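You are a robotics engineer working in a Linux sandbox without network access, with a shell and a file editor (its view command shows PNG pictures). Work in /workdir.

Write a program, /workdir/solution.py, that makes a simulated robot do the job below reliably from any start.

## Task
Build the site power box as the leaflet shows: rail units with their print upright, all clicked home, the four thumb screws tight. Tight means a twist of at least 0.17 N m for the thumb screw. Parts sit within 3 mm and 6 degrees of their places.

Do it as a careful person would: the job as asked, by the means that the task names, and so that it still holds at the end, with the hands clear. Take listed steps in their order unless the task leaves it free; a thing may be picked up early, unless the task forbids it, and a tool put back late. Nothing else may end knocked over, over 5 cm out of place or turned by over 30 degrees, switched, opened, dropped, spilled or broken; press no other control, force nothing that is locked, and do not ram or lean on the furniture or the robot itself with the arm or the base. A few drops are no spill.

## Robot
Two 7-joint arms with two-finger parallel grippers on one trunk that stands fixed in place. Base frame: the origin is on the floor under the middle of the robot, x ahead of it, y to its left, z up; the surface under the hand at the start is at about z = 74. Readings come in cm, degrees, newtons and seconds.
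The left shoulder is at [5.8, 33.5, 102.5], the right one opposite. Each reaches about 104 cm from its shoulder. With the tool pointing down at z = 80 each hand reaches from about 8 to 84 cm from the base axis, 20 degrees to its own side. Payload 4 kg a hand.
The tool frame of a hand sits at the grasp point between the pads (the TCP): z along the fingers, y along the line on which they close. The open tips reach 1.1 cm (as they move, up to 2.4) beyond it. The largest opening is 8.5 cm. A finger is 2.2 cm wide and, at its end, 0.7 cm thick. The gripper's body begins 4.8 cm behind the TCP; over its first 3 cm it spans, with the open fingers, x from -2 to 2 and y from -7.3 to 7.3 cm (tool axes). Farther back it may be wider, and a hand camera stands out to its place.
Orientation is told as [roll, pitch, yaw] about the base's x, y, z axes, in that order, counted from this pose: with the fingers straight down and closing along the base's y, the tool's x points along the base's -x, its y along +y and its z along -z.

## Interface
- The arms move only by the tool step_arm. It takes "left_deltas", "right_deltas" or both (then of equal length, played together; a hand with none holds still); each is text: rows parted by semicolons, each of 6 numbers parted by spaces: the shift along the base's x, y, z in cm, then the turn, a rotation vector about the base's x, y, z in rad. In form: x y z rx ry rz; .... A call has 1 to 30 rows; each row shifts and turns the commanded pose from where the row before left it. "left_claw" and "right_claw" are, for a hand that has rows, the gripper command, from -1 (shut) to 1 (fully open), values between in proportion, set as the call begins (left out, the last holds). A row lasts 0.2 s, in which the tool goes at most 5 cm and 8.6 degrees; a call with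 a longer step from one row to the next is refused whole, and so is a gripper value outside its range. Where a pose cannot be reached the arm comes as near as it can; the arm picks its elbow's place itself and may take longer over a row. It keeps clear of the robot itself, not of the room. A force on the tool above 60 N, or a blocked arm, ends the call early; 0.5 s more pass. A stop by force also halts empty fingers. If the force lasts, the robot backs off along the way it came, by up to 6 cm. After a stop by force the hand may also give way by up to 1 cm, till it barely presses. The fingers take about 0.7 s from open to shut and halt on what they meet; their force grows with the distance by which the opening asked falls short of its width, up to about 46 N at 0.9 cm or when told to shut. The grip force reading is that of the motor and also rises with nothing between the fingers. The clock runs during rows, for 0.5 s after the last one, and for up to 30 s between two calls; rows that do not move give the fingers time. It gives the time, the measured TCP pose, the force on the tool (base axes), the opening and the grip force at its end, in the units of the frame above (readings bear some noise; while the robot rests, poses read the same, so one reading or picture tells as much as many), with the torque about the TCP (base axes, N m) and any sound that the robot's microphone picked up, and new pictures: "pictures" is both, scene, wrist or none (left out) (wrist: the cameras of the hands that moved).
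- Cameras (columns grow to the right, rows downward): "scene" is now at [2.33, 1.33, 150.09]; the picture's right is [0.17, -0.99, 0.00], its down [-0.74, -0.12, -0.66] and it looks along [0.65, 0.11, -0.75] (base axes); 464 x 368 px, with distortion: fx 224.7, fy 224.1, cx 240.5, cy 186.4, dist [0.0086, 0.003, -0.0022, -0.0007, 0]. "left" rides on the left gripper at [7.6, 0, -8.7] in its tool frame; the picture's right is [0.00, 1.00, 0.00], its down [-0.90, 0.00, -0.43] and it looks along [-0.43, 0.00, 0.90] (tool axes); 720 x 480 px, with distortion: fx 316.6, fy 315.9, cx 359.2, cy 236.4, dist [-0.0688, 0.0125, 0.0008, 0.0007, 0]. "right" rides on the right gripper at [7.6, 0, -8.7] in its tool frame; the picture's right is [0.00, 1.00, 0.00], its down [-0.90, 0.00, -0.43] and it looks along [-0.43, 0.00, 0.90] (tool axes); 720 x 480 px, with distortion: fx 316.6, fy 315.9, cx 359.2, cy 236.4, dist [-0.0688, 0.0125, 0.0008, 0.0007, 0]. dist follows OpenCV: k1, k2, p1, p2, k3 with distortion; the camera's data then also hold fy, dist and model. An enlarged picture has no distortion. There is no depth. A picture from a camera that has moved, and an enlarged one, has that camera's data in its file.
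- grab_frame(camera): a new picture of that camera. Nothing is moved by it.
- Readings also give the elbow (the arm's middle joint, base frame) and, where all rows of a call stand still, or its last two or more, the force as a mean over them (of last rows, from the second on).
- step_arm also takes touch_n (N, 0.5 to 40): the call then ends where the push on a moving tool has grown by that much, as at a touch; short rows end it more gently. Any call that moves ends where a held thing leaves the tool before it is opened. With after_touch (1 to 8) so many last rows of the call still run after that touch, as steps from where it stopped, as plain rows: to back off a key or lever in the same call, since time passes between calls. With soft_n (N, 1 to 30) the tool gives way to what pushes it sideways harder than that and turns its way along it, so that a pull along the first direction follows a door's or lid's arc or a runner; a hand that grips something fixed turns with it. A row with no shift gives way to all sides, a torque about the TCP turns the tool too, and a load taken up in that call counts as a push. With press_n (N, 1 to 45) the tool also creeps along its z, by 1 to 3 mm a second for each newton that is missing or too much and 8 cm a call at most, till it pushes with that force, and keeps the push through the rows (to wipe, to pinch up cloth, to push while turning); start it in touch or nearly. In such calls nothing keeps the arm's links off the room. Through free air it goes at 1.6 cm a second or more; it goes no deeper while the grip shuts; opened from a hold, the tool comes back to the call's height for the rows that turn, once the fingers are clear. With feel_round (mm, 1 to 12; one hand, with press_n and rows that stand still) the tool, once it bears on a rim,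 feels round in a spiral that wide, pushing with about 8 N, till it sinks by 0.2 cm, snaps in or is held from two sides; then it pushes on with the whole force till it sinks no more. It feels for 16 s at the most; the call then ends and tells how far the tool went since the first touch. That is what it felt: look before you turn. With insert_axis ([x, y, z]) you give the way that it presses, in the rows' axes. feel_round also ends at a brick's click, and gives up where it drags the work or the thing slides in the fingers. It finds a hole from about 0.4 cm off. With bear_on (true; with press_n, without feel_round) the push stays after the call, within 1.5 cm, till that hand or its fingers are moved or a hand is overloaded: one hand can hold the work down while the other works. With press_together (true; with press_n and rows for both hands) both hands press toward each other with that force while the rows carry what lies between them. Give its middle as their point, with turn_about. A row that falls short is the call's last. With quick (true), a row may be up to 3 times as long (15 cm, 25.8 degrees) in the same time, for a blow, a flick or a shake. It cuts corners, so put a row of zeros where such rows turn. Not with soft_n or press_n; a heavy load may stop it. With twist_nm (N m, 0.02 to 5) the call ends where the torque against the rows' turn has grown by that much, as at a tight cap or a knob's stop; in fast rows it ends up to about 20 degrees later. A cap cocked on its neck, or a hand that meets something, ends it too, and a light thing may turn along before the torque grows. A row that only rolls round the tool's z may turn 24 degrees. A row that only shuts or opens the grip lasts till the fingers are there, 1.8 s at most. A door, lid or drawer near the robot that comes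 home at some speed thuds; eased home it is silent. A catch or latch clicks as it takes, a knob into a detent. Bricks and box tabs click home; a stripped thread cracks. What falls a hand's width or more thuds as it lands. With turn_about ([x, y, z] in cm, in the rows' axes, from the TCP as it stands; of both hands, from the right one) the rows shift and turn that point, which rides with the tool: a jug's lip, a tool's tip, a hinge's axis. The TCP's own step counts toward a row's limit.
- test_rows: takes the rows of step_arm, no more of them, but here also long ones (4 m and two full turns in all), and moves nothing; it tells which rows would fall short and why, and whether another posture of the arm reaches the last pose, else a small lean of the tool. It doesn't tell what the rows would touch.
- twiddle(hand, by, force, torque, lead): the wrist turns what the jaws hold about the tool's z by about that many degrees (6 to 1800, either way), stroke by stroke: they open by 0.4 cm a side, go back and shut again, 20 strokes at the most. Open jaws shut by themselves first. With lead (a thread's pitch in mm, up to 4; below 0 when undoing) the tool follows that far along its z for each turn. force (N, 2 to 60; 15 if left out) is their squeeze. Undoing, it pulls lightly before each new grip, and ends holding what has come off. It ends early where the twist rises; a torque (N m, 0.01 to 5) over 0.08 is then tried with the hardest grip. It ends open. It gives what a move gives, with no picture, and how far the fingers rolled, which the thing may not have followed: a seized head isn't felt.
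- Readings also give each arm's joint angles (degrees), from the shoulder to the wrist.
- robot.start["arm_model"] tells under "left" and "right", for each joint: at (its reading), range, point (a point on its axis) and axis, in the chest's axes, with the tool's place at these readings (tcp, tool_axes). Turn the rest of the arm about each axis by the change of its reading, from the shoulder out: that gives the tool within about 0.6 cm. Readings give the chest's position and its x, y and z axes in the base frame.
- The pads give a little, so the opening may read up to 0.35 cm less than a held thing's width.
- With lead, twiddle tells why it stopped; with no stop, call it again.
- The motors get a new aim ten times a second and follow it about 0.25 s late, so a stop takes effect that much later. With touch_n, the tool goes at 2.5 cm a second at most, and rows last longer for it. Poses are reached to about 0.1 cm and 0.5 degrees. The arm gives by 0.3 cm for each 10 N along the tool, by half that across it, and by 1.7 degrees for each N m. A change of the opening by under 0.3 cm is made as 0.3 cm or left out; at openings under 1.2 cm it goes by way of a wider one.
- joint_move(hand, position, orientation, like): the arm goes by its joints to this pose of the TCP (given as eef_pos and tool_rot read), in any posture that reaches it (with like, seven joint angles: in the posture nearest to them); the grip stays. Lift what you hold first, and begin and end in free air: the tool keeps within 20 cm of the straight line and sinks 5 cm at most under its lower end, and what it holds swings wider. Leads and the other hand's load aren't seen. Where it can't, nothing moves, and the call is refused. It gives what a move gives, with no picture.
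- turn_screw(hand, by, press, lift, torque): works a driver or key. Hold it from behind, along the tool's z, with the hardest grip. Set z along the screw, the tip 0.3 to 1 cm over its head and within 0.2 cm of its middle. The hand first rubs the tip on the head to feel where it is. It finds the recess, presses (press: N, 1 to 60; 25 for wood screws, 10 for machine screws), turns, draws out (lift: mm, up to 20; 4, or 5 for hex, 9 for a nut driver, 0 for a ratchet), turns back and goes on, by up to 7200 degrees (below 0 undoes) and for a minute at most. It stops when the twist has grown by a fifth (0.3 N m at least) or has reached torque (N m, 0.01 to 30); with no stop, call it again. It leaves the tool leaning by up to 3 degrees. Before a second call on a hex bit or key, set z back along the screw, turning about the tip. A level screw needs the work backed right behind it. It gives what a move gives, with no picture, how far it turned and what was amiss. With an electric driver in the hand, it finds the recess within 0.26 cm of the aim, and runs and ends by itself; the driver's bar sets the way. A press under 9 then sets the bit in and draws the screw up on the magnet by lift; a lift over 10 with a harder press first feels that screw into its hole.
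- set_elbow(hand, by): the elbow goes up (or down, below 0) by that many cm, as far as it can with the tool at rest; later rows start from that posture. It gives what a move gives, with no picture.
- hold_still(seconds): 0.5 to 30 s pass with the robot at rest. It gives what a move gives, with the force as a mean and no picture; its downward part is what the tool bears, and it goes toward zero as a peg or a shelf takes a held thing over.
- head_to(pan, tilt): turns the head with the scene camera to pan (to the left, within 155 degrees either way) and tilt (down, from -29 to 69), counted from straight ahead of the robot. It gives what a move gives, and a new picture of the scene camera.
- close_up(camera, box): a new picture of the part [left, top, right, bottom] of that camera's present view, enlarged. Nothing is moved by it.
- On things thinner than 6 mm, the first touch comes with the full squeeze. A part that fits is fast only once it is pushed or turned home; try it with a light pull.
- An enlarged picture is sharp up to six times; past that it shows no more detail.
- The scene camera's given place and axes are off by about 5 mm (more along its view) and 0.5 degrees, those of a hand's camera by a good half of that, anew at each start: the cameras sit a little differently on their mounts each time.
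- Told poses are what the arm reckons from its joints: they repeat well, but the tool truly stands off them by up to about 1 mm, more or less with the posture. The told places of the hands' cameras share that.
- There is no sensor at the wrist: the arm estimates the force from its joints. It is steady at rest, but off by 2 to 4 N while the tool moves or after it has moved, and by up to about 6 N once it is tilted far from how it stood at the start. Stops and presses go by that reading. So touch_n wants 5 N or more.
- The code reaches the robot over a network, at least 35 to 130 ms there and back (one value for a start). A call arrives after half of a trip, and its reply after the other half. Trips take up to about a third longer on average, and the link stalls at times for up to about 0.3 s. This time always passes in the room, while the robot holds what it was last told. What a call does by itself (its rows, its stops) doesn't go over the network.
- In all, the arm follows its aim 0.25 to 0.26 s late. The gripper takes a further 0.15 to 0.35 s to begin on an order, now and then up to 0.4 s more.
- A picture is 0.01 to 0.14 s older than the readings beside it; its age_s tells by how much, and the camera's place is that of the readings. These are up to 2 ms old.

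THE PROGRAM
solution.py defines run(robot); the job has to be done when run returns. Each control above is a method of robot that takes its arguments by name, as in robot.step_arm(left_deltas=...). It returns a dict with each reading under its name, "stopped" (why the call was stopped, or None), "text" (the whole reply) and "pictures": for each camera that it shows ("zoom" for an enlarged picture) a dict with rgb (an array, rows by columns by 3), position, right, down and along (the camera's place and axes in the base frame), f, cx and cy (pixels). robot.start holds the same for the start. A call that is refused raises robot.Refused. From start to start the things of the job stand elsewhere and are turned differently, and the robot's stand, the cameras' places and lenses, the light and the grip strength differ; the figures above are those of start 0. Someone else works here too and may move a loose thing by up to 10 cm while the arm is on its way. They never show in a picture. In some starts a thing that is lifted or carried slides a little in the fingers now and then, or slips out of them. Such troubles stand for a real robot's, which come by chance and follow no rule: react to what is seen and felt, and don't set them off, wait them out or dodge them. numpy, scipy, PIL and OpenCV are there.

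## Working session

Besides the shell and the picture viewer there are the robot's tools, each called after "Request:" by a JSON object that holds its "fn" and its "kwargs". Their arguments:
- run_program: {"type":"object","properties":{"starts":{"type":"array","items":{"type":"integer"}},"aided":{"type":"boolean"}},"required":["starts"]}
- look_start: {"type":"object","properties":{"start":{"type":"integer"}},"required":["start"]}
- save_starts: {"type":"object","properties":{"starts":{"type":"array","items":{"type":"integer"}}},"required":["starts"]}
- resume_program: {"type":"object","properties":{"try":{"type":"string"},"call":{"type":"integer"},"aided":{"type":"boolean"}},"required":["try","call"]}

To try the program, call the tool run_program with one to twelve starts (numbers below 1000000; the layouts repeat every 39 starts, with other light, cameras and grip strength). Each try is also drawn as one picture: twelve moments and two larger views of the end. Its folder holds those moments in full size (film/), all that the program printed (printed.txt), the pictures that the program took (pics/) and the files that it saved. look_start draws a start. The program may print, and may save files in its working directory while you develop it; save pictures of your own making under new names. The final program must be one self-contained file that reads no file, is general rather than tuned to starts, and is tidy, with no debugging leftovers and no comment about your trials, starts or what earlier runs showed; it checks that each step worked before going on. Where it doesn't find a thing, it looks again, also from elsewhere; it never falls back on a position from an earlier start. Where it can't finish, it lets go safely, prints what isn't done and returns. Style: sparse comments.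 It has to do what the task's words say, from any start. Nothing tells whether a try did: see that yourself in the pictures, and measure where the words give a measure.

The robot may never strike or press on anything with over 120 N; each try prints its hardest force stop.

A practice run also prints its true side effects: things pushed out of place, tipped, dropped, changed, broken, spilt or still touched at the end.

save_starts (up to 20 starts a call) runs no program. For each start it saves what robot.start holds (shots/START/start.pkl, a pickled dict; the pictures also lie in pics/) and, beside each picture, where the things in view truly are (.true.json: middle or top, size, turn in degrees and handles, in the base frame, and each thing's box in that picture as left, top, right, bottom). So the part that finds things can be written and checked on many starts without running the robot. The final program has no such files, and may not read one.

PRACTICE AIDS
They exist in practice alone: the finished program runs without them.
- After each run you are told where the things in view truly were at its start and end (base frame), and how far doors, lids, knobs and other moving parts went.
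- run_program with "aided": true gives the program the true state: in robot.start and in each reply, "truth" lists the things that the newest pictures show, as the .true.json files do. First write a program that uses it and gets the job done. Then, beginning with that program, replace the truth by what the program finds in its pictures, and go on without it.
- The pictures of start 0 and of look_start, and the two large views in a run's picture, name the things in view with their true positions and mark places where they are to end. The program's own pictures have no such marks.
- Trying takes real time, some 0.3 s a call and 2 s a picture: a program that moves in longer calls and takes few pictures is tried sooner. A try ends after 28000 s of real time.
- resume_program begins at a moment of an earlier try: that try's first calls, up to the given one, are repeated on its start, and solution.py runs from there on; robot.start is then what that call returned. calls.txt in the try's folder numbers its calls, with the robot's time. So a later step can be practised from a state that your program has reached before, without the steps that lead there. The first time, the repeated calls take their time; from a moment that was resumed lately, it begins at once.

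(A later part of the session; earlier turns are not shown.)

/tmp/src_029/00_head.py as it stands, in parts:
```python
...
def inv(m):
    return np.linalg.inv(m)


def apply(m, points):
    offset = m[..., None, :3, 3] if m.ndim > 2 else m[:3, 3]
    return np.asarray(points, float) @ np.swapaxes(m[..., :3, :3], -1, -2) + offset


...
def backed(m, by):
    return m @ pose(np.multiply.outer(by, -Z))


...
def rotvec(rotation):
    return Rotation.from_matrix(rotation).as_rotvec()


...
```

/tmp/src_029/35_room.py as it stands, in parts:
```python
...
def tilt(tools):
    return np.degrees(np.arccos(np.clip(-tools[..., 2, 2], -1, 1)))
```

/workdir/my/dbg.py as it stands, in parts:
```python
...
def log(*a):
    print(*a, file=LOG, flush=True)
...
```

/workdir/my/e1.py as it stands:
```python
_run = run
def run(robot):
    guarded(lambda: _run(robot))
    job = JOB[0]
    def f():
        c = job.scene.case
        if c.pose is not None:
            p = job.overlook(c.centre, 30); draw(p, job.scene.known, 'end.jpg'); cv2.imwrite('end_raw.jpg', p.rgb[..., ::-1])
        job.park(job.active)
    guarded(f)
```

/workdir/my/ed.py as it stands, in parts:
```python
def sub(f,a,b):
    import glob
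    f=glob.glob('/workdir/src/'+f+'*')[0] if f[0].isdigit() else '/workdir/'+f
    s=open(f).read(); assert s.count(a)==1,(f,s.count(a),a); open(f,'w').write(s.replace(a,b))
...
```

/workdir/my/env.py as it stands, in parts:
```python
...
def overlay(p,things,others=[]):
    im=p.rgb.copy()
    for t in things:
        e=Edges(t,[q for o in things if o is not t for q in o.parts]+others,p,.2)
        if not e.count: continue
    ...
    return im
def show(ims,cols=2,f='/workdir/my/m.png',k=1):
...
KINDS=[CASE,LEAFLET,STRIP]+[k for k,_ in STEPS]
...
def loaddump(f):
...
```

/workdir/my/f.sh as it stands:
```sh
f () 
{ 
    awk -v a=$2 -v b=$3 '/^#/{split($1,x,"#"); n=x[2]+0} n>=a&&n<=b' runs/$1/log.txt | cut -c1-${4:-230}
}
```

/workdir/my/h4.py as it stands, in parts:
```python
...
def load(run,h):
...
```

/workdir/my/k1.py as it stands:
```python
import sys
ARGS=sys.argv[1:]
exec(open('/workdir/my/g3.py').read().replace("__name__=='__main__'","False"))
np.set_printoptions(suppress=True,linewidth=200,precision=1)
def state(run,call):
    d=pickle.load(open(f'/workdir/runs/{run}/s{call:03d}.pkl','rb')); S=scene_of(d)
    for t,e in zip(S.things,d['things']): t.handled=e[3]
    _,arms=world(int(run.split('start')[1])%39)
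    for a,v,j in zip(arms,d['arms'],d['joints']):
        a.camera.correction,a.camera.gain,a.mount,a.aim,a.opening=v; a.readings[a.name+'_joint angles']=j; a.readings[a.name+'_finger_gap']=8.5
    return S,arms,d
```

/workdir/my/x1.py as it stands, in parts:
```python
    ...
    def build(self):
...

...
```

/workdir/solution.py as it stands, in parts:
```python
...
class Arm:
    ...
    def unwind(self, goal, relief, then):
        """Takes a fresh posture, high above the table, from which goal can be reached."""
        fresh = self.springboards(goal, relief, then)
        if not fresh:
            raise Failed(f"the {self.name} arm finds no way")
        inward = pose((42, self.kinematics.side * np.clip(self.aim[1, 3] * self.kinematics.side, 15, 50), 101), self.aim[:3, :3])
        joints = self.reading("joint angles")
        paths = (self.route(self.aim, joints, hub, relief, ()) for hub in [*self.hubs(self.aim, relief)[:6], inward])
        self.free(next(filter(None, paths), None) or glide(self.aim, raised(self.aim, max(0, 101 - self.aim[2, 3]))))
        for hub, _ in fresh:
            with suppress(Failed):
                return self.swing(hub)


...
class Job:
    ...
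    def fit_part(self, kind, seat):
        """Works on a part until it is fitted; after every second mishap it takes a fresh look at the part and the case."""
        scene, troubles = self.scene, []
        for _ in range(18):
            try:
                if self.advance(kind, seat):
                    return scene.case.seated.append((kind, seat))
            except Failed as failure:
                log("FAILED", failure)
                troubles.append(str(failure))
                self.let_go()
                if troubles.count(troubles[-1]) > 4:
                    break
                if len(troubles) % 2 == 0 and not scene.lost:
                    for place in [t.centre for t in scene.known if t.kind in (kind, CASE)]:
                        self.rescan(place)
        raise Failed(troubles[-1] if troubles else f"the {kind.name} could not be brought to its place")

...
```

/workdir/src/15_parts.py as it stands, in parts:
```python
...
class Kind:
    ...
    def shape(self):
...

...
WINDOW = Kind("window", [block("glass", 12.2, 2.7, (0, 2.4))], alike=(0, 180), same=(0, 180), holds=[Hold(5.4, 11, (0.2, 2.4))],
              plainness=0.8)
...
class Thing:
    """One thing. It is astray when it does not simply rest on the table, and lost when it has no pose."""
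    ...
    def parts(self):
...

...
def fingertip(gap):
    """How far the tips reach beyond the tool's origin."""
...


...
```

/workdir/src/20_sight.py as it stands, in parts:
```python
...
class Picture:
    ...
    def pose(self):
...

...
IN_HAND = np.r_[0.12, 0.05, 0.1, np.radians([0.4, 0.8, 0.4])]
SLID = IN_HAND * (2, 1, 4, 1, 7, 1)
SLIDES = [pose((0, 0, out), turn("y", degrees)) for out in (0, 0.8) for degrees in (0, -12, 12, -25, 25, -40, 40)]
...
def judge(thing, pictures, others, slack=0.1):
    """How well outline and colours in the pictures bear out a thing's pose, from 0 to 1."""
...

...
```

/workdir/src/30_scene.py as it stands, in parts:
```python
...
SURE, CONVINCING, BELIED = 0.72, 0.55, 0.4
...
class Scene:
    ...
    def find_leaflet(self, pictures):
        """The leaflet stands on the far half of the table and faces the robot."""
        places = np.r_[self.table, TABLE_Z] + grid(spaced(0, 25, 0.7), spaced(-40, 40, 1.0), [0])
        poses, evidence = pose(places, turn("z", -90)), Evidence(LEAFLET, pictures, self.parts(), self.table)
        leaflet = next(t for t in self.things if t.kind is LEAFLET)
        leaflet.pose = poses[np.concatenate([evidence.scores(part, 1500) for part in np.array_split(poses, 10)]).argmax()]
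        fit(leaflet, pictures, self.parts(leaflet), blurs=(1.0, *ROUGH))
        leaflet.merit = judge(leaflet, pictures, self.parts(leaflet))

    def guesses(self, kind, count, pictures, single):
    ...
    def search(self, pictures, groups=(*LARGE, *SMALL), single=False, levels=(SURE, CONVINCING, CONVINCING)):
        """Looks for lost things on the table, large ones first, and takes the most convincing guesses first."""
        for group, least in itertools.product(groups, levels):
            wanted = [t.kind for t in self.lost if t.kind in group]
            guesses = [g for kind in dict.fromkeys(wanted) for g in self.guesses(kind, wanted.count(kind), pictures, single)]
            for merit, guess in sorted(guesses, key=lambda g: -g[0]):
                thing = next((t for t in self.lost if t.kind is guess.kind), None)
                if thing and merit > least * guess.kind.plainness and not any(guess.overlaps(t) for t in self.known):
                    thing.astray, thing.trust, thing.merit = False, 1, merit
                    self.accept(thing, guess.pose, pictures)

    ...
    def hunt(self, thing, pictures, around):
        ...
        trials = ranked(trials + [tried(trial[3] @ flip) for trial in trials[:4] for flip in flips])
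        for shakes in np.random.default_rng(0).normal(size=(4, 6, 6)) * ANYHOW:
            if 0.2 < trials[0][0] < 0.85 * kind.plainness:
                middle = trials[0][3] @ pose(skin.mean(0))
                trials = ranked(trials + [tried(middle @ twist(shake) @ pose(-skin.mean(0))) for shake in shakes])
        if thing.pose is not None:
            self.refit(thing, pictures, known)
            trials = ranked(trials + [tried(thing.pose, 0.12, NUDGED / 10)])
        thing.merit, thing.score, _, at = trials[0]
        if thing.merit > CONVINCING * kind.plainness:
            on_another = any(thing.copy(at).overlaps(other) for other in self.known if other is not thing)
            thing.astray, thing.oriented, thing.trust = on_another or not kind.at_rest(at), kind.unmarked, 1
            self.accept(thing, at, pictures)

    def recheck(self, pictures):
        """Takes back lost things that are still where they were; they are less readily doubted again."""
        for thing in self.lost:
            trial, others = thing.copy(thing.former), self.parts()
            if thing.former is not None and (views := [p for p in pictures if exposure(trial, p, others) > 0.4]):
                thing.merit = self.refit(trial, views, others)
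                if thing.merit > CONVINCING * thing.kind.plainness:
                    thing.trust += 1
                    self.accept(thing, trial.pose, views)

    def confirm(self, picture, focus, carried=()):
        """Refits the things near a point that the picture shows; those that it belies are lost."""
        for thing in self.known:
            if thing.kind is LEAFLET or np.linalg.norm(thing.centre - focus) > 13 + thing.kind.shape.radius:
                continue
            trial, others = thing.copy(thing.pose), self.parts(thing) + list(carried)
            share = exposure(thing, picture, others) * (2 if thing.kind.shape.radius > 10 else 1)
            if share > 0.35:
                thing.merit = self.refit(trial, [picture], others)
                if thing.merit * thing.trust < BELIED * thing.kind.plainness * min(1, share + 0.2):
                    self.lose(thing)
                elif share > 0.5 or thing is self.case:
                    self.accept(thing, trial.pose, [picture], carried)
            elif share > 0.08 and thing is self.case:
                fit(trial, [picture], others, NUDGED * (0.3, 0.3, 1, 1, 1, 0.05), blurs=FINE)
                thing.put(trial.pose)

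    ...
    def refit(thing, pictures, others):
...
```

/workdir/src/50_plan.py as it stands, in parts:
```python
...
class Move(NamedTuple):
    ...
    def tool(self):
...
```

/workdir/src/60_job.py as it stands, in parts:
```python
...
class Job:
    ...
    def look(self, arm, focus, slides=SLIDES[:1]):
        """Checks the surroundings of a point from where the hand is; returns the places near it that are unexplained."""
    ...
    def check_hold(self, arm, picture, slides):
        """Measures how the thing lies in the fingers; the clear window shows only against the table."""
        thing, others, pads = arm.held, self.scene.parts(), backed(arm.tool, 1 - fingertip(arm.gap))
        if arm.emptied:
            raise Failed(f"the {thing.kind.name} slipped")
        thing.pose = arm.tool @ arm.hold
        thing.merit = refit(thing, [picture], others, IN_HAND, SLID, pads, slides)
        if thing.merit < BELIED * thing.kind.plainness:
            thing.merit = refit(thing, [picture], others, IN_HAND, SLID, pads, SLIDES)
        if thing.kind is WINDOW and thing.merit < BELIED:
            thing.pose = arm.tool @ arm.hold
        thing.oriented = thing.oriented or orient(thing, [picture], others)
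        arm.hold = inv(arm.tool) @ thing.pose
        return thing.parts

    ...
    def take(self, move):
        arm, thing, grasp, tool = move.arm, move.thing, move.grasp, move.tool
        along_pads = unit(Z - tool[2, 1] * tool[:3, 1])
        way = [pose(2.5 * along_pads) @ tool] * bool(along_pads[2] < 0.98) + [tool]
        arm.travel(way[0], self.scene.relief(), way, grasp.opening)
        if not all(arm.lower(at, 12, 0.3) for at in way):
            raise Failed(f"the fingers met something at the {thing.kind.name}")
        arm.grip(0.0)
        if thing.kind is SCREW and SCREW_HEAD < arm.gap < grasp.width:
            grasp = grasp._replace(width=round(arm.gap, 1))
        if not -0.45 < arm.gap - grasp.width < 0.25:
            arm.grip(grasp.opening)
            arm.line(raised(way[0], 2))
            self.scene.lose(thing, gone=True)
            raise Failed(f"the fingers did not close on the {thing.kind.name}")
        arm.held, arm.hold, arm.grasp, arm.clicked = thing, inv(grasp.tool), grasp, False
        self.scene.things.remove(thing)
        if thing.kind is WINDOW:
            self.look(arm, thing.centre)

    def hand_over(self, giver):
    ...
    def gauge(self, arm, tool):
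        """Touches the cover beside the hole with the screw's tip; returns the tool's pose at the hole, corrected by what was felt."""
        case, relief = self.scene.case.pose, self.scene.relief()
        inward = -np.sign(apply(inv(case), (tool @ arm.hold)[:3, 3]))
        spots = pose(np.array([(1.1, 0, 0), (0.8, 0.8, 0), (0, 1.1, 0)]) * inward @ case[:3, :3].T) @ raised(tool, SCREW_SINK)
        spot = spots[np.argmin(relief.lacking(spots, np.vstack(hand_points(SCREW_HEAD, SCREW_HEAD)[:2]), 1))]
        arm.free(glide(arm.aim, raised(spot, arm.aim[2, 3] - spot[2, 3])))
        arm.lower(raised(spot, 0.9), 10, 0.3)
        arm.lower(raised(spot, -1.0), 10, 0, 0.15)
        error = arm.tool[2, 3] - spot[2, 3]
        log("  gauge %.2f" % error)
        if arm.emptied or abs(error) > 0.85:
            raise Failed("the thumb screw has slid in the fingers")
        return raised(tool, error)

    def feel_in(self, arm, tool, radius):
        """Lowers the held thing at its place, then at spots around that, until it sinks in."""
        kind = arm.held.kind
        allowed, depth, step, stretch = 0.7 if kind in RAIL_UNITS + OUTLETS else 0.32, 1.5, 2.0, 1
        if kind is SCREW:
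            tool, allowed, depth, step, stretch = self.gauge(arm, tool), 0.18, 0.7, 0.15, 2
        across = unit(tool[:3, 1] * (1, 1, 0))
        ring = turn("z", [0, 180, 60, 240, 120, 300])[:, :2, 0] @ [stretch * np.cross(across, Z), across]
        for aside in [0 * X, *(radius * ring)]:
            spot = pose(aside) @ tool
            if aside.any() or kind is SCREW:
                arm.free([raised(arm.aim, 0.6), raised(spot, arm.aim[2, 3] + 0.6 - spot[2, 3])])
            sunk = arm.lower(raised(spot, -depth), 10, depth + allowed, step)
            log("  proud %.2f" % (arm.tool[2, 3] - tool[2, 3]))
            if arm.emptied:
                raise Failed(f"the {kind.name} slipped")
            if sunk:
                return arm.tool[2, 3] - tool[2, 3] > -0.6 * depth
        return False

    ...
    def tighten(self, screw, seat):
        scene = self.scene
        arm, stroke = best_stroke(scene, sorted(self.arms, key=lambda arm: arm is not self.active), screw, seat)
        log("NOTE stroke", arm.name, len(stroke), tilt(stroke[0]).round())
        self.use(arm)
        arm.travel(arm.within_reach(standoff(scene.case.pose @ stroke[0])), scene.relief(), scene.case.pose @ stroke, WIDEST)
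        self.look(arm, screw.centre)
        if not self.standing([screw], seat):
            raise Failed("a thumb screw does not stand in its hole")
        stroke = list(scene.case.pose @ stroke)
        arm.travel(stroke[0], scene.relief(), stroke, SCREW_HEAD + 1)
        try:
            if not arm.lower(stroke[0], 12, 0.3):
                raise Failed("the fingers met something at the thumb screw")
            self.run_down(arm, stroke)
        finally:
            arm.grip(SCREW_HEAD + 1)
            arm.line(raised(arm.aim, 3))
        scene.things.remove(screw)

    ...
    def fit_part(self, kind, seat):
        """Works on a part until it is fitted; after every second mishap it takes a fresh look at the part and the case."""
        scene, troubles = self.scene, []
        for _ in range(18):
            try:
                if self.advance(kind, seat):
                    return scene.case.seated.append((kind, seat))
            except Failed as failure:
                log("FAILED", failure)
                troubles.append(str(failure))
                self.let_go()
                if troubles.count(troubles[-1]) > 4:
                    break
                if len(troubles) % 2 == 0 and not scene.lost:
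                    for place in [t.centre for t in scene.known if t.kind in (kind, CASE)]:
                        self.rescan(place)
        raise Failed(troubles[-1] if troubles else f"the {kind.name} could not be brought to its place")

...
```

```bash
cd /workdir; cat > my/w9.py <<'EOF'
"""window in-hand fits on all dumps"""
import sys
exec(open('/workdir/my/env.py').read())
np.set_printoptions(precision=2,suppress=True)
ims=[]
for run in sorted(glob.glob('/workdir/runs/029_*')+glob.glob('/workdir/runs/030_*')+glob.glob('/workdir/runs/026_*')):
    for f in sorted(glob.glob(run+'/p*.pkl'),key=lambda f:int(os.path.basename(f)[1:-4]))[-14:]:
        d=pickle.load(open(f,'rb'))
        if d['held'] is None or d['held'] is False or KINDS[d['held']] is not WINDOW: continue
        p,S,d=loaddump(f)
        t=Thing(WINDOW,d['tool']@d['hold']); pads=backed(d['tool'],1-fingertip(d['gap'])); t0=time.time()
        m0=judge(t,[p],S.parts())
        m=refit(t,[p],S.parts(),IN_HAND,SLID,pads,SLIDES[:1])
        h=inv(d['tool'])@t.pose
        print(os.path.basename(run),os.path.basename(f),'z%.1f'%t.pose[2,3],'m0 %.2f m %.2f'%(m0,m),apply(h,WINDOW.shape.centre)-apply(d['hold'],WINDOW.shape.centre),np.degrees(rotvec(h[:3,:3]@d['hold'][:3,:3].T)),'vs planned',apply(h,WINDOW.shape.centre)-apply(d['planned'],WINDOW.shape.centre),'%.1fs'%(time.time()-t0),flush=True)
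        if t.pose[2,3]>78: ims.append(overlay(p,[t],S.parts()))
show(ims[:6],2)
EOF
python my/w9.py; for r in runs/029_* runs/030_start237; do echo $r; grep -A40 "== window" $r/log.txt | grep -E "proud|snap|FAILED" | cut -c1-150; done
```

```text
026_start173 p772.pkl z85.0 m0 0.91 m 0.91 [-0.06 -0.01  0.15] [-0.04  0.08  0.14] vs planned [-0.06 -0.01  0.15] 0.2s
026_start66 p704.pkl z85.2 m0 0.92 m 0.93 [-0.    0.05  0.14] [ 0.02 -0.23 -0.1 ] vs planned [-0.    0.05  0.14] 0.1s
026_start84 p906.pkl z85.1 m0 0.47 m 0.93 [-0.04 -0.17  0.12] [-0.    0.32 -0.04] vs planned [-0.04 -0.17  0.12] 0.1s
029_start194 p945.pkl z85.1 m0 0.92 m 0.96 [ 0.13 -0.04  0.17] [ 0.07 -0.33  0.09] vs planned [ 0.13 -0.04  0.17] 0.1s
029_start199 p911.pkl z85.1 m0 0.66 m 0.87 [-0.    0.03  0.22] [-0.01 -0.32  0.19] vs planned [-0.    0.03  0.22] 0.1s
029_start201 p776.pkl z85.0 m0 0.87 m 0.92 [-0.04 -0.06  0.11] [-0.03  0.3   0.06] vs planned [-0.04 -0.06  0.11] 0.1s
029_start212 p794.pkl z84.4 m0 0.69 m 0.92 [-0.07 -0.08  0.74] [ 0.01  0.23 -0.06] vs planned [-0.07 -0.08  0.74] 0.2s
029_start212 p819.pkl z84.7 m0 0.74 m 0.94 [-0.05 -0.12  0.54] [-0.02  0.93  0.13] vs planned [-0.11 -0.06  0.7 ] 0.2s
029_start212 p843.pkl z84.8 m0 0.82 m 0.92 [-0.15 -0.13  0.33] [-0.11  0.07  0.47] vs planned [-0.27 -0.09  0.6 ] 0.1s
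029_start215 p906.pkl z85.2 m0 0.94 m 0.96 [0.   0.05 0.04] [ 0.01 -0.13 -0.08] vs planned [0.   0.05 0.04] 0.1s
029_start224 p882.pkl z85.1 m0 0.87 m 0.95 [-0.02  0.04  0.04] [-0.06 -0.47  0.26] vs planned [-0.02  0.04  0.04] 0.1s
029_start228 p843.pkl z85.3 m0 0.92 m 0.93 [ 0.   -0.05  0.06] [-0.01 -0.01  0.42] vs planned [ 0.   -0.05  0.06] 0.1s
029_start228 p851.pkl z85.4 m0 0.95 m 0.94 [0.   0.01 0.02] [0.   0.66 0.06] vs planned [ 0.   -0.04  0.08] 0.1s
030_start237 p1090.pkl z73.9 m0 0.92 m 0.94 [-0.    0.02  0.1 ] [ 0.01 -0.44 -0.11] vs planned [-0.    0.02  0.1 ] 0.1s
030_start237 p1093.pkl z85.2 m0 0.92 m 0.92 [ 0.   -0.03  0.09] [-0.    0.65  0.18] vs planned [ 0.   -0.01  0.19] 0.1s
runs/029_start186
runs/029_start194
  proud 0.09
#948 1993s step_ Ldeltas=5 touch_n=40 | [74.14 -4.66 82.98] t32 F[-4. -2.  3.] g5.40 STOP  5 : touch heard: snap
runs/029_start199
  proud -0.04
#914 2038s step_ Ldeltas=5 touch_n=40 | [69.26 14.58 82.15] t0 F[-4. -1.  2.] g5.39 STOP  4 : touch heard: snap
runs/029_start201
  proud -0.05
#779 1765s step_ Ldeltas=5 touch_n=40 | [68.95 -2.01 82.42] t15 F[-5.  4.  2.] g5.40 STOP  4 : touch heard: snap
runs/029_start212
  proud 0.57
  proud 0.55
  proud 0.70
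  proud 0.54
  proud 0.91
  proud 0.54
  proud 0.92
runs/029_start215
  proud 0.10
#909 1959s step_ Ldeltas=5 touch_n=40 | [70.05 11.42 82.08] t0 F[-1.  0.  4.] g5.41 STOP  4 : touch heard: snap
runs/029_start224
#884 1891s step_ Ldeltas=4 touch_n=10 | [54.33  4.67 82.47] t15 F[ 0. -0. -2.] g5.41 STOP  4 : touch heard: snap
  proud -0.04
runs/029_start228
  proud 0.27
  proud 0.06
#854 1872s step_ Ldeltas=5 touch_n=40 | [64.34 10.07 82.05] t1 F[-0.  2.  1.] g5.41 STOP  4 : touch heard: snap
runs/030_start237
  proud 0.05
#1096 2290s step_ Ldeltas=5 touch_n=40 | [67.13 13.82 82.12] t0 F[-0.  3.  2.] g5.40 STOP  4 : touch heard: snap
```

```bash
cd /workdir; . my/f.sh; f 029_start212 783 900 170 | grep -v "^  joints" | head -90
```

```text
#783 1791s step_ Ldeltas=1 Lclaw=-1.0 | [72.78 13.24 83.4 ] t15 F[-1. -1. -0.] g2.20  
#784 1792s step_ Ldeltas=8 twist_nm=0.22 | [72.79 13.26 83.39] t15 F[-1.  2.  0.] g2.20 STOP  2 : the torque grew by the amount asked; the commanded pose is now the measu
#785 1793s step_ Ldeltas=1 Lclaw=-0.25 | [72.79 13.26 83.39] t15 F[-2.  1.  0.] g3.24  
#786 1794s step_ Ldeltas=1 | [72.75 13.24 86.44] t15 F[-0.  0. -1.] g3.24  
== window at call 786 cpu 256 real 2467
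#787 1798s step_ Ldeltas=9 Lclaw=1.0 | [53.55 35.95 84.57] t15 F[-2.  1. -1.] g8.53  
  look v788 odd [] window 0.83 d0.09o 
TAKE window left cost 3.4 w5.4 tilt 15/15 [53.44 37.22 74.  ] t0 h95  -> seat
#789 1800s step_ Ldeltas=2 Lclaw=0.4 | [53.55 36.71 80.48] t15 F[-2.  1. -0.] g5.90  
#790 1802s step_ Ldeltas=2 touch_n=12 | [53.49 36.68 76.71] t15 F[-1.  1.  1.] g5.90  
#791 1804s step_ Ldeltas=1 Lclaw=-1.0 | [53.5  36.7  76.71] t15 F[-0.  0.  0.] g5.40  
#792 1805s step_ Ldeltas=2 | [53.51 36.7  78.19] t15 F[-1.  1. -0.] g5.40  
#793 1811s step_ Ldeltas=27 | [69.23  0.8  87.8 ] t15 F[-2.  0.  2.] g5.40  
  look v794 odd [] case 0.83 d0.06o ; screw  0.96 d0.25o 
  hold 0.06 [-0.07  0.06  0.16] [ 0.1 -0.5 -0.2] 
#795 1815s step_ Ldeltas=1 | [69.21  0.81 87.79] t15 F[-1. -0.  1.] g5.40  
#796 1818s step_ Ldeltas=4 touch_n=10 | [69.18  0.9  83.39] t15 F[-2.  1.  1.] g5.40 STOP  4 : touch 
#797 1819s step_ Ldeltas=2 touch_n=10 | [69.21  0.93 83.21] t15 F[-2.  0.  1.] g5.40 STOP  2 : touch 
  proud 0.57
#798 1820s step_ Ldeltas=2 | [69.3   0.97 83.73] t15 F[-2. -0. -0.] g5.40  
#799 1822s step_ Ldeltas=2 touch_n=10 | [69.23  0.93 83.2 ] t15 F[-1.  1.  1.] g5.40 STOP  2 : touch 
#800 1823s step_ Ldeltas=2 touch_n=10 | [69.23  0.94 83.19] t15 F[-2.  1.  1.] g5.40 STOP  2 : touch 
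  proud 0.55
#801 1824s step_ Ldeltas=2 | [69.25  0.65 83.73] t15 F[-0.  2.  0.] g5.40  
#802 1825s step_ Ldeltas=2 touch_n=10 | [69.26  0.69 83.35] t16 F[-1.  2.  2.] g5.40 STOP  2 : touch 
#803 1827s step_ Ldeltas=2 touch_n=10 | [69.25  0.66 83.34] t16 F[-0.  1.  3.] g5.40 STOP  2 : touch 
  proud 0.70
#804 1828s step_ Ldeltas=2 | [69.12  0.95 83.9 ] t15 F[-1.  1.  1.] g5.40  
#805 1829s step_ Ldeltas=2 touch_n=10 | [69.17  0.91 83.18] t15 F[-2.  1.  3.] g5.40 STOP  2 : touch 
#806 1830s step_ Ldeltas=2 touch_n=10 | [69.19  0.93 83.18] t15 F[-2.  1.  3.] g5.40 STOP  2 : touch 
  proud 0.54
#807 1832s step_ Ldeltas=2 | [69.37  0.75 83.71] t15 F[-0.  2.  2.] g5.40  
#808 1833s step_ Ldeltas=2 touch_n=10 | [69.38  0.74 83.55] t15 F[-1.  3.  2.] g5.40 STOP  2 : touch 
#809 1834s step_ Ldeltas=2 touch_n=10 | [69.39  0.78 83.55] t15 F[-1.  3.  3.] g5.40 STOP  2 : touch 
  proud 0.91
#810 1835s step_ Ldeltas=2 | [69.1   0.75 84.11] t15 F[-1.  1.  2.] g5.40  
#811 1837s step_ Ldeltas=2 touch_n=10 | [69.22  0.63 83.31] t16 F[-2.  1.  2.] g5.40 STOP  2 : touch 
#812 1838s step_ Ldeltas=2 touch_n=10 | [69.18  0.91 83.19] t15 F[-3.  3.  2.] g5.40 STOP  2 : touch 
#813 1839s step_ Ldeltas=2 touch_n=10 | [69.17  0.9  83.18] t15 F[-2.  3.  2.] g5.40 STOP  2 : touch 
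  proud 0.54
#814 1840s step_ Ldeltas=2 | [69.36  0.83 83.74] t15 F[-2.  1.  1.] g5.40  
#815 1842s step_ Ldeltas=2 touch_n=10 | [69.37  0.91 83.55] t15 F[-1.  2.  2.] g5.40 STOP  2 : touch 
#816 1843s step_ Ldeltas=2 touch_n=10 | [69.38  0.88 83.56] t15 F[-1.  2.  1.] g5.40 STOP  2 : touch 
  proud 0.92
#817 1844s step_ Ldeltas=2 | [69.4   0.97 84.99] t15 F[-1.  2.  1.] g5.40  
#818 1846s step_ Ldeltas=3 | [69.26  0.84 88.08] t15 F[-1.  1.  1.] g5.40  
  look v819 odd [] case 0.83 d0.00o ; screw  0.95 d0.04o 
  hold 0.08 [-0.06 -0.02  0.11] [ 0.1 -1.1 -0.4] 
#820 1850s step_ Ldeltas=1 | [69.26  0.85 88.03] t17 F[-1.  0.  1.] g5.40  
#821 1853s step_ Ldeltas=4 touch_n=10 | [69.26  0.75 83.33] t16 F[-2.  1.  2.] g5.40 STOP  4 : touch 
#822 1854s step_ Ldeltas=2 touch_n=10 | [69.22  0.91 83.19] t16 F[-1.  1.  3.] g5.40 STOP  2 : touch 
  proud 0.44
#823 1855s step_ Ldeltas=2 | [69.26  1.18 83.71] t17 F[0. 1. 1.] g5.40  
#824 1856s step_ Ldeltas=2 touch_n=10 | [69.2   1.03 83.19] t16 F[-0. -1.  3.] g5.40 STOP  2 : touch 
#825 1858s step_ Ldeltas=1 touch_n=10 | [69.21  1.03 83.17] t16 F[-1. -1.  4.] g5.40 STOP  1 : touch 
  proud 0.42
#826 1860s step_ Ldeltas=2 | [69.19  0.51 83.75] t17 F[-1.  2.  1.] g5.40  
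#827 1861s step_ Ldeltas=2 touch_n=10 | [69.24  0.54 83.24] t17 F[-1.  2.  2.] g5.40 STOP  2 : touch 
#828 1862s step_ Ldeltas=1 touch_n=10 | [69.24  0.54 83.24] t17 F[-1.  1.  3.] g5.40 STOP  1 : touch 
  proud 0.49
#829 1864s step_ Ldeltas=2 | [68.96  1.01 83.82] t17 F[-2.  1.  2.] g5.40  
#830 1866s step_ Ldeltas=2 touch_n=10 | [69.01  0.97 83.57] t16 F[-1.  2.  4.] g5.40 STOP  2 : touch 
#831 1867s step_ Ldeltas=2 touch_n=10 | [69.02  0.96 83.55] t16 F[-1.  2.  4.] g5.40 STOP  2 : touch 
  proud 0.80
#832 1868s step_ Ldeltas=2 | [69.4   0.74 84.1 ] t17 F[-2.  1. -0.] g5.40  
#833 1870s step_ Ldeltas=2 touch_n=10 | [69.4   0.68 83.5 ] t16 F[-2.  2.  2.] g5.40 STOP  2 : touch 
#834 1871s step_ Ldeltas=2 touch_n=10 | [69.42  0.68 83.51] t16 F[-3.  1.  1.] g5.40 STOP  2 : touch 
  proud 0.76
#835 1872s step_ Ldeltas=2 | [68.97  0.8  84.08] t17 F[ 0.  2. -0.] g5.40  
#836 1874s step_ Ldeltas=2 touch_n=10 | [69.11  0.76 83.29] t17 F[2. 0. 1.] g5.40 STOP  2 : touch 
#837 1875s step_ Ldeltas=2 touch_n=10 | [69.11  0.78 83.31] t17 F[2. 2. 3.] g5.40 STOP  2 : touch 
  proud 0.56
#838 1877s step_ Ldeltas=2 | [69.55  1.   84.03] t17 F[-1.  1.  1.] g5.40  
#839 1878s step_ Ldeltas=2 touch_n=10 | [69.55  0.98 83.81] t16 F[-1.  1.  3.] g5.40 STOP  2 : touch 
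#840 1879s step_ Ldeltas=2 touch_n=10 | [69.51  0.95 83.74] t16 F[-1.  0.  2.] g5.40 STOP  2 : touch 
  proud 0.99
#841 1881s step_ Ldeltas=2 | [69.52  1.1  85.15] t16 F[-3.  1.  1.] g5.40  
#842 1883s step_ Ldeltas=3 | [69.21  0.86 88.13] t17 F[-1.  1.  0.] g5.40  
  look v843 odd [] case 0.84 d0.05o ; screw  0.96 d0.05o 
  hold 0.14 [-0.14 -0.13  0.31] [-0.1 -0.3  0.4] 
#844 1886s step_ Ldeltas=1 | [69.19  0.84 88.08] t17 F[-1.  0.  0.] g5.40  
#845 1890s step_ Ldeltas=4 touch_n=10 | [69.23  0.95 83.14] t16 F[-1. -0.  2.] g5.40 STOP  4 : touch 
  proud 0.05
#846 1892s step_ Ldeltas=5 touch_n=40 | [69.2   0.98 83.02] t17 F[-2.  0.  4.] g5.40 STOP  4 : touch heard: snap
#847 1894s step_ Ldeltas=1 Lclaw=0.4 | [69.18  0.9  82.93] t17 F[-0. -1.  2.] g5.90  
#848 1895s step_ Ldeltas=2 | [69.19  0.93 85.49] t17 F[-2.  0.  2.] g5.90  
#849 1899s step_ Ldeltas=15 Lclaw=1.0 | [ 36.06  47.98 104.89] t0 F[ 0. -0.  1.] g8.53  
#850 1900s step_ Rdeltas=2 Rclaw=1.0 | [ 36.01 -47.96 104.88] t0 F[ 2. -0.  1.] g8.53  
#851 1904s step_ Ldeltas=12 Lclaw=1.0 | [54.22  0.55 94.75] t25 F[-1. -0. -2.] g8.53  
#853 1908s step_ Ldeltas=12 Lclaw=1.0 | [ 35.96  47.96 104.95] t0 F[-2.  1. -0.] g8.53  
```

View /workdir/my/m.png

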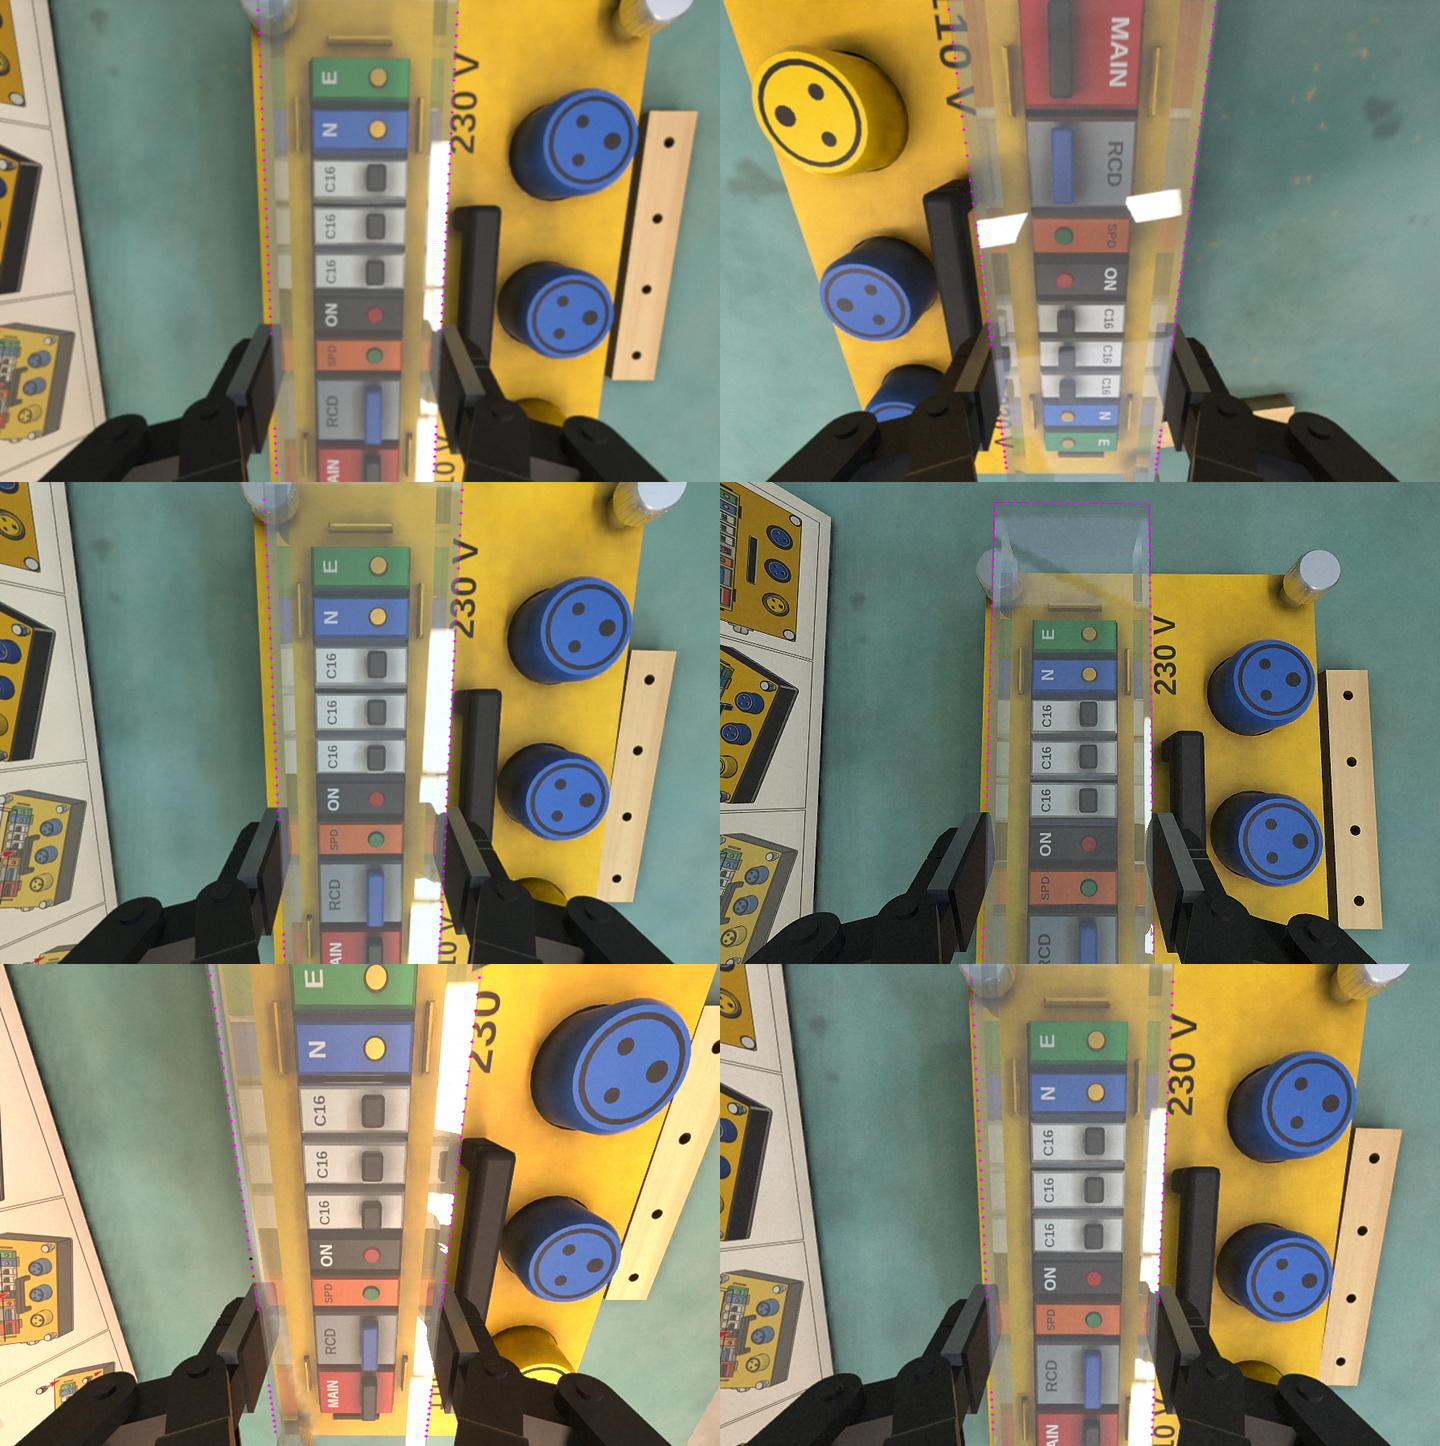

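```bash
cd /workdir; cat my/build.sh; cat my/ed.py; cat > /tmp/e.py <<'EOF'
from ed import *
sub('60','''        """Measures how the thing lies in the fingers; the clear window shows only against the table."""''','''        """Measures how the thing lies in the fingers."""''')
sub('60','''        thing.merit = refit(thing, [picture], others, IN_HAND, SLID, pads, slides)
        if thing.merit < BELIED * thing.kind.plainness:
            thing.merit = refit(thing, [picture], others, IN_HAND, SLID, pads, SLIDES)
        if thing.kind is WINDOW and thing.merit < BELIED:
            thing.pose = arm.tool @ arm.hold
''','''        if refit(thing, [picture], others, IN_HAND, SLID, pads, slides) < BELIED * thing.kind.plainness:
            refit(thing, [picture], others, IN_HAND, SLID, pads, SLIDES)
        thing.merit = judge(thing, [picture], others)  #D
''')
sub('60','''        if thing.kind is WINDOW:
            self.look(arm, thing.centre)
''','')
sub('60','''% error)
''','''% error)  #D
''')
sub('60','''(arm.tool[2, 3] - tool[2, 3]))
''','''(arm.tool[2, 3] - tool[2, 3]))  #D
''')
sub('60','''tilt(stroke[0]).round())
''','''tilt(stroke[0]).round())  #D
''')
sub('60','''log("FAILED", failure)
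''','''log("FAILED", failure, "" if isinstance(failure, Failed) else traceback.format_exc())  #D
''')
sub('30','''        leaflet.merit = judge(leaflet, pictures, self.parts(leaflet))
''','''        leaflet.merit = judge(leaflet, pictures, self.parts(leaflet))  #D
''')
sub('30','''                    thing.astray, thing.trust, thing.merit = False, 1, merit
''','''                    thing.astray, thing.trust = False, 1
                    thing.merit = merit  #D
''')
sub('30','''        thing.merit, thing.score, _, at = trials[0]
        if thing.merit > CONVINCING''','''        merit, _, _, at = trials[0]
        thing.merit, thing.score = trials[0][:2]  #D
        if merit > CONVINCING''')
sub('30','''                thing.merit = self.refit(trial, views, others)
                if thing.merit > CONVINCING''','''                merit = self.refit(trial, views, others)
                thing.merit = merit  #D
                if merit > CONVINCING''')
sub('30','''                thing.merit = self.refit(trial, [picture], others)
                if thing.merit * thing.trust''','''                merit = self.refit(trial, [picture], others)
                thing.merit = merit  #D
                if merit * thing.trust''')
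EOF
PYTHONPATH=/workdir/my python /tmp/e.py; grep -n "merit\b" src/*.py | grep "\.merit"; grep -n "log(" src/*.py
```

```text
cd /workdir; cat src/*.py "$@" > solution.py; python -c "import ast;ast.parse(open('solution.py').read())"
def sub(f,a,b):
    import glob
    f=glob.glob('/workdir/src/'+f+'*')[0] if f[0].isdigit() else '/workdir/'+f
    s=open(f).read(); assert s.count(a)==1,(f,s.count(a),a); open(f,'w').write(s.replace(a,b))
def between(f,a,b,new):
    import glob
    f=glob.glob('/workdir/src/'+f+'*')[0] if f[0].isdigit() else '/workdir/'+f
    s=open(f).read(); i=s.index(a); j=s.index(b,i+1) if b else len(s); open(f,'w').write(s[:i]+new+s[j:])
src/30_scene.py:76:        leaflet.merit = judge(leaflet, pictures, self.parts(leaflet))  #D
src/30_scene.py:116:                    thing.merit = merit  #D
src/30_scene.py:157:        thing.merit, thing.score = trials[0][:2]  #D
src/30_scene.py:169:                thing.merit = merit  #D
src/30_scene.py:183:                thing.merit = merit  #D
src/60_job.py:139:        thing.merit = judge(thing, [picture], others)  #D
src/20_sight.py:16:        hue = np.log(pixels[:, 1:] / pixels[:, :1])
src/20_sight.py:380:                gains[m] = np.log((own + 0.1) / (usual + 0.1))
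src/30_scene.py:17:    light = np.log(cv2.remap(np.asarray(shot["rgb"]), np.float32(pixels.reshape(len(xs), len(ys), 2)), None, cv2.INTER_LINEAR) + 5.0)
src/60_job.py:277:        log("  gauge %.2f" % error)  #D
src/60_job.py:295:            log("  proud %.2f" % (arm.tool[2, 3] - tool[2, 3]))  #D
src/60_job.py:344:        log("NOTE stroke", arm.name, len(stroke), tilt(stroke[0]).round())  #D
src/60_job.py:420:                log("FAILED", failure, "" if isinstance(failure, Failed) else traceback.format_exc())  #D
```

```bash
cd /workdir; cat my/sum.py; cat my/g4.py; cat my/h4.py | head -30; (time python my/h5.py 030_start235 030_start236) 2>&1 | tail -40
```

```text
"""compact log summary: python my/sum.py RUN [from_call]"""
import sys,re
for run in sys.argv[1].split(','):
    first=int(sys.argv[2]) if len(sys.argv)>2 else 0
    n=0; out=''; print('###',run)
    for l in open(f'/workdir/runs/{run}/log.txt'):
        l=l.rstrip(); m=re.match(r'#(\d+)',l)
        if m: n=int(m[1])
        if n<first: continue
        if l.startswith('TAKE'):
            k=re.match(r'TAKE (.*) (left|right) cost (\S+) w(\S+) tilt (\S+)',l); out+='\n%d %s %s w%s %s%s'%(n,k[1][:5],k[2][0],k[4],k[5],'A'*('astray' in l)+'S'*('seat' in l))
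        elif l.startswith('  hold'): out+=' h'+l[7:11]
        elif l.startswith('  proud'): out+=' p'+l[8:]
        elif l.startswith('  gauge'): out+=' g'+l[8:]
        elif l.startswith('FAILED'): out+=' !%d %s'%(n,l[7:60])
        elif l.startswith('SURVEY'): out+=l[:l.index(']')+1]
        elif l.startswith('NOTE'): out+=' '+l[5:]
        elif m:
            if 'heard' in l: out+=' '+re.search(r'heard: (\w+)',l)[1]
            if 'twist_nm' in l: out+=' T'+(re.search(r'STOP +(\d+)',l)[1] if 'STOP' in l else '-')
            elif 'STOP' in l and ': touch' not in l: out+=' STOP@%d %s'%(n,l[l.index('STOP')+5:][:70])
            if ' joint ' in l: out+=' J'
    print(out)
import sys,re
exec(open('/workdir/my/k1.py').read())
def snaps():
    out={}
    for r in sorted(glob.glob('/workdir/runs/0*_start*')):
        fs=glob.glob(r+'/survey.pkl') or sorted(glob.glob(r+'/s[0-9]*.pkl'),key=lambda f:int(re.findall(r's(\d+)\.pkl',f)[0]))[:1]
        for f in fs:
            d=pickle.load(open(f,'rb'))
            if isinstance(d,dict) and 'things' in d and not d['seated'] and len(d['things'])==23 and all(p is not None for _,p,_,_ in d['things']): out[int(r.split('start')[1])%39]=f
    return out
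if __name__=='__main__':
    SN=snaps()
    if not ARGS: print(sorted(SN), 'missing',[s for s in range(39) if s not in SN], 'lab',[s for s in range(39) if os.path.exists(f'/workdir/my/lab{s}.pkl')])
    for s in map(int,ARGS):
        S,arms=world(s)
        if s in SN: S=scene_of(pickle.load(open(SN[s],'rb')))
        for t in S.things: t.oriented=True
        sim(S,arms,s,20)
exec(open('/workdir/my/env.py').read())
import sys
np.set_printoptions(suppress=True,linewidth=200,precision=2)
def load(run,h):
    H=pickle.load(open(f'/workdir/runs/{run}/h{h:03d}.pkl','rb')); P=[]
    for c in H['calls']:
        p,S,d=loaddump(f'/workdir/runs/{run}/p{c:03d}.pkl'); P.append(p)
    k=KINDS[H['kind']]; tr=[q for q in d['truth'] or [] if k.name.split()[0] in q['name']]
    q=min(tr,key=lambda q:np.linalg.norm(q['centre']-H['around'])) if tr else None
    t=next((t for t in S.lost if t.kind is k),None) or min((t for t in S.known if t.kind is k),key=lambda t:np.linalg.norm(t.centre-H['around']))
    return H,P,S,t,q
if __name__=='__main__':
  ims=[]
  for a in sys.argv[1:]:
    r,h=a.split('@'); H,P,S,t,q=load(r,int(h)); known=S.parts(t)
    print(a,q and (q['centre'],q['tilt']))
    R,E=Relief(S.table,known),Evidence(t.kind,P,known,S.table)
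    spots=list(E.spots(H['around'],R,3)); print(spots)
    found=[c for am,sp in spots if am>=.6*spots[0][0] for c in E.poses(sp,R)]
    for sc,at in sorted(found,key=lambda c:-c[0])[:12]:
        g=Thing(t.kind,at); c0=g.centre; fit(g,P,known,ANYHOW); print('  %.2f'%sc,c0,at[2,:3],'->',g.centre,g.pose[2,:3],'%.2f %.2f'%(judge(g,P,known),E.scores(g.pose[None],1000)[0]))
    for p,(g,_) in zip(P,E.maps): ims+=[p.rgb,cv2.resize(np.uint8(np.clip(np.stack([g[t.kind.colour]]*3,-1)*50+128,0,255)),p.rgb.shape[1::-1])]
  show(ims,4,k=.45)
235 43 cable  m0.89 s1.23 [45.3 18.9 75.7] z[-0.4 -0.   0.9]Ao e0.1 tilt 27/26 trace 1.25 d0 6s
235 62 cable  m0.81 s0.00 [56.7 18.4 76.5] z[-0.8 -0.3  0.5]Ao e0.1 tilt 120/59 trace 0.45 d9 11s
235 108 cable  m0.85 s0.03 [56.7 18.4 76.4] z[-0.8 -0.3  0.5]Ao e0.1 tilt 120/60 trace 0.71 d10 13s
236 37 cable  m0.90 s0.40 [36.  -1.2 76. ] z[-0. -0. -1.]Ao e0.3 tilt 0/177 trace 1.31 d0 2s
236 68 busbar m0.76 s0.49 [55.3 -3.3 75.7] z[-0. -0.  1.]Ao e0.4 tilt 0/1 trace 0.54 d0 6s
236 137 busbar m0.84 s0.65 [ 71.1 -10.1  75.3] z[0. 0. 1.]o e0.1 tilt 0/0 trace 0.55 d1 7s
236 208 earth  m0.88 s0.35 [60.5  2.7 78.3] z[ 0.  -0.1  1. ]Ao e0.1 tilt 5/5 trace 0.49 d2 10s
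236 227 earth  m0.91 s0.34 [60.5  2.7 78.3] z[ 0.  -0.1  1. ]Ao e0.1 tilt 5/5 trace 0.49 d2 11s
236 271 supply m0.78 s0.94 [ 61.1 -31.   77. ] z[0. 0. 1.]o e0.2 tilt 0/0 trace 1.08 d1 7s
236 288 supply m0.77 s0.80 [60.4 -6.7 76.6] z[ 1.  0. -0.]Ao e0.1 tilt 90/91 trace 0.74 d2 11s
236 344 supply m0.85 s1.77 [71.2 10.5 74.9] z[1. 0. 0.]o e0.1 tilt 90/90 trace 1.26 d0 5s
236 361 supply m0.89 s1.81 [69.5 15.7 74.9] z[1. 0. 0.]o e0.1 tilt 90/90 trace 1.28 d0 5s
236 378 supply m0.95 s1.84 [58.7 16.8 74.9] z[-1.  0.  0.] e0.1 tilt 90/90 trace 1.35 d1 5s
236 397 supply m0.89 s1.56 [48.8 15.5 75.9] z[1.  0.3 0. ]Ao e0.1 tilt 90/90 trace 1.21 d0 5s
236 417 supply m0.80 s0.83 [52.6  0.9 77.7] z[ 0.8 -0.3 -0.5]A e0.2 tilt 121/121 trace 0.94 d0 10s
236 437 supply m0.90 s1.83 [67.5 17.8 74.9] z[1. 0. 0.]o e0.2 tilt 90/90 trace 1.29 d0 4s
236 479 supply m0.84 s0.95 [74.   0.6 77.7] z[-0.   0.7 -0.7]A e0.1 tilt 136/136 trace 0.70 d1 8s
236 523 supply m0.78 s0.72 [74.   0.6 77.8] z[-0.   0.7 -0.7]A e0.1 tilt 136/136 trace 0.61 d1 8s
236 567 supply m0.76 s0.79 [74.   0.6 77.8] z[ 0.  -0.7 -0.7]A e0.1 tilt 136/136 trace 0.61 d1 9s
236 611 supply m0.77 s0.75 [74.   0.6 77.7] z[ 0.  -0.7 -0.7]A e0.1 tilt 136/136 trace 0.60 d1 8s
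236 657 supply m0.77 s0.79 [74.   0.6 77.7] z[-0.   0.7 -0.7]A e0.2 tilt 136/136 trace 0.62 d1 9s

real	2m42.132s
user	4m38.629s
sys	0m1.677s
```

```bash
cd /workdir; cat > /tmp/e.py <<'EOF'
from ed import *
sub('60','''            with suppress(Failed):
                if arm.held and attempt < 3:''','''            with suppress(Exception):
                if arm.held and attempt < 3:''')
sub('60','''            except Failed as failure:
                log(''','''            except Exception as failure:
                log(''')
sub('60','''    except Failed as failure:
        print(f"Stopped, as {failure}.")''','''    except Exception as failure:
        print(f"Stopped: {failure}.")''')
EOF
PYTHONPATH=/workdir/my python /tmp/e.py
cat > my/build.sh <<'EOF'
cd /workdir
if [ $# -eq 0 ]; then cat src/*.py | grep -v '  #D$' > solution.py; else cat src/*.py "$@" > solution.py; fi
python -c "import ast;ast.parse(open('solution.py').read())"
EOF
bash my/build.sh my/dbg.py my/e1.py; wc solution.py; python my/g4.py 11 19 32 2>&1 | tail -12 | cut -c1-250
```

```text
  2479  16330 136790 solution.py
11 [60. -5.] n 38 t83 
19 [53.  6.] n 33 t17 
32 [61. 17.] n 36 t23 
```

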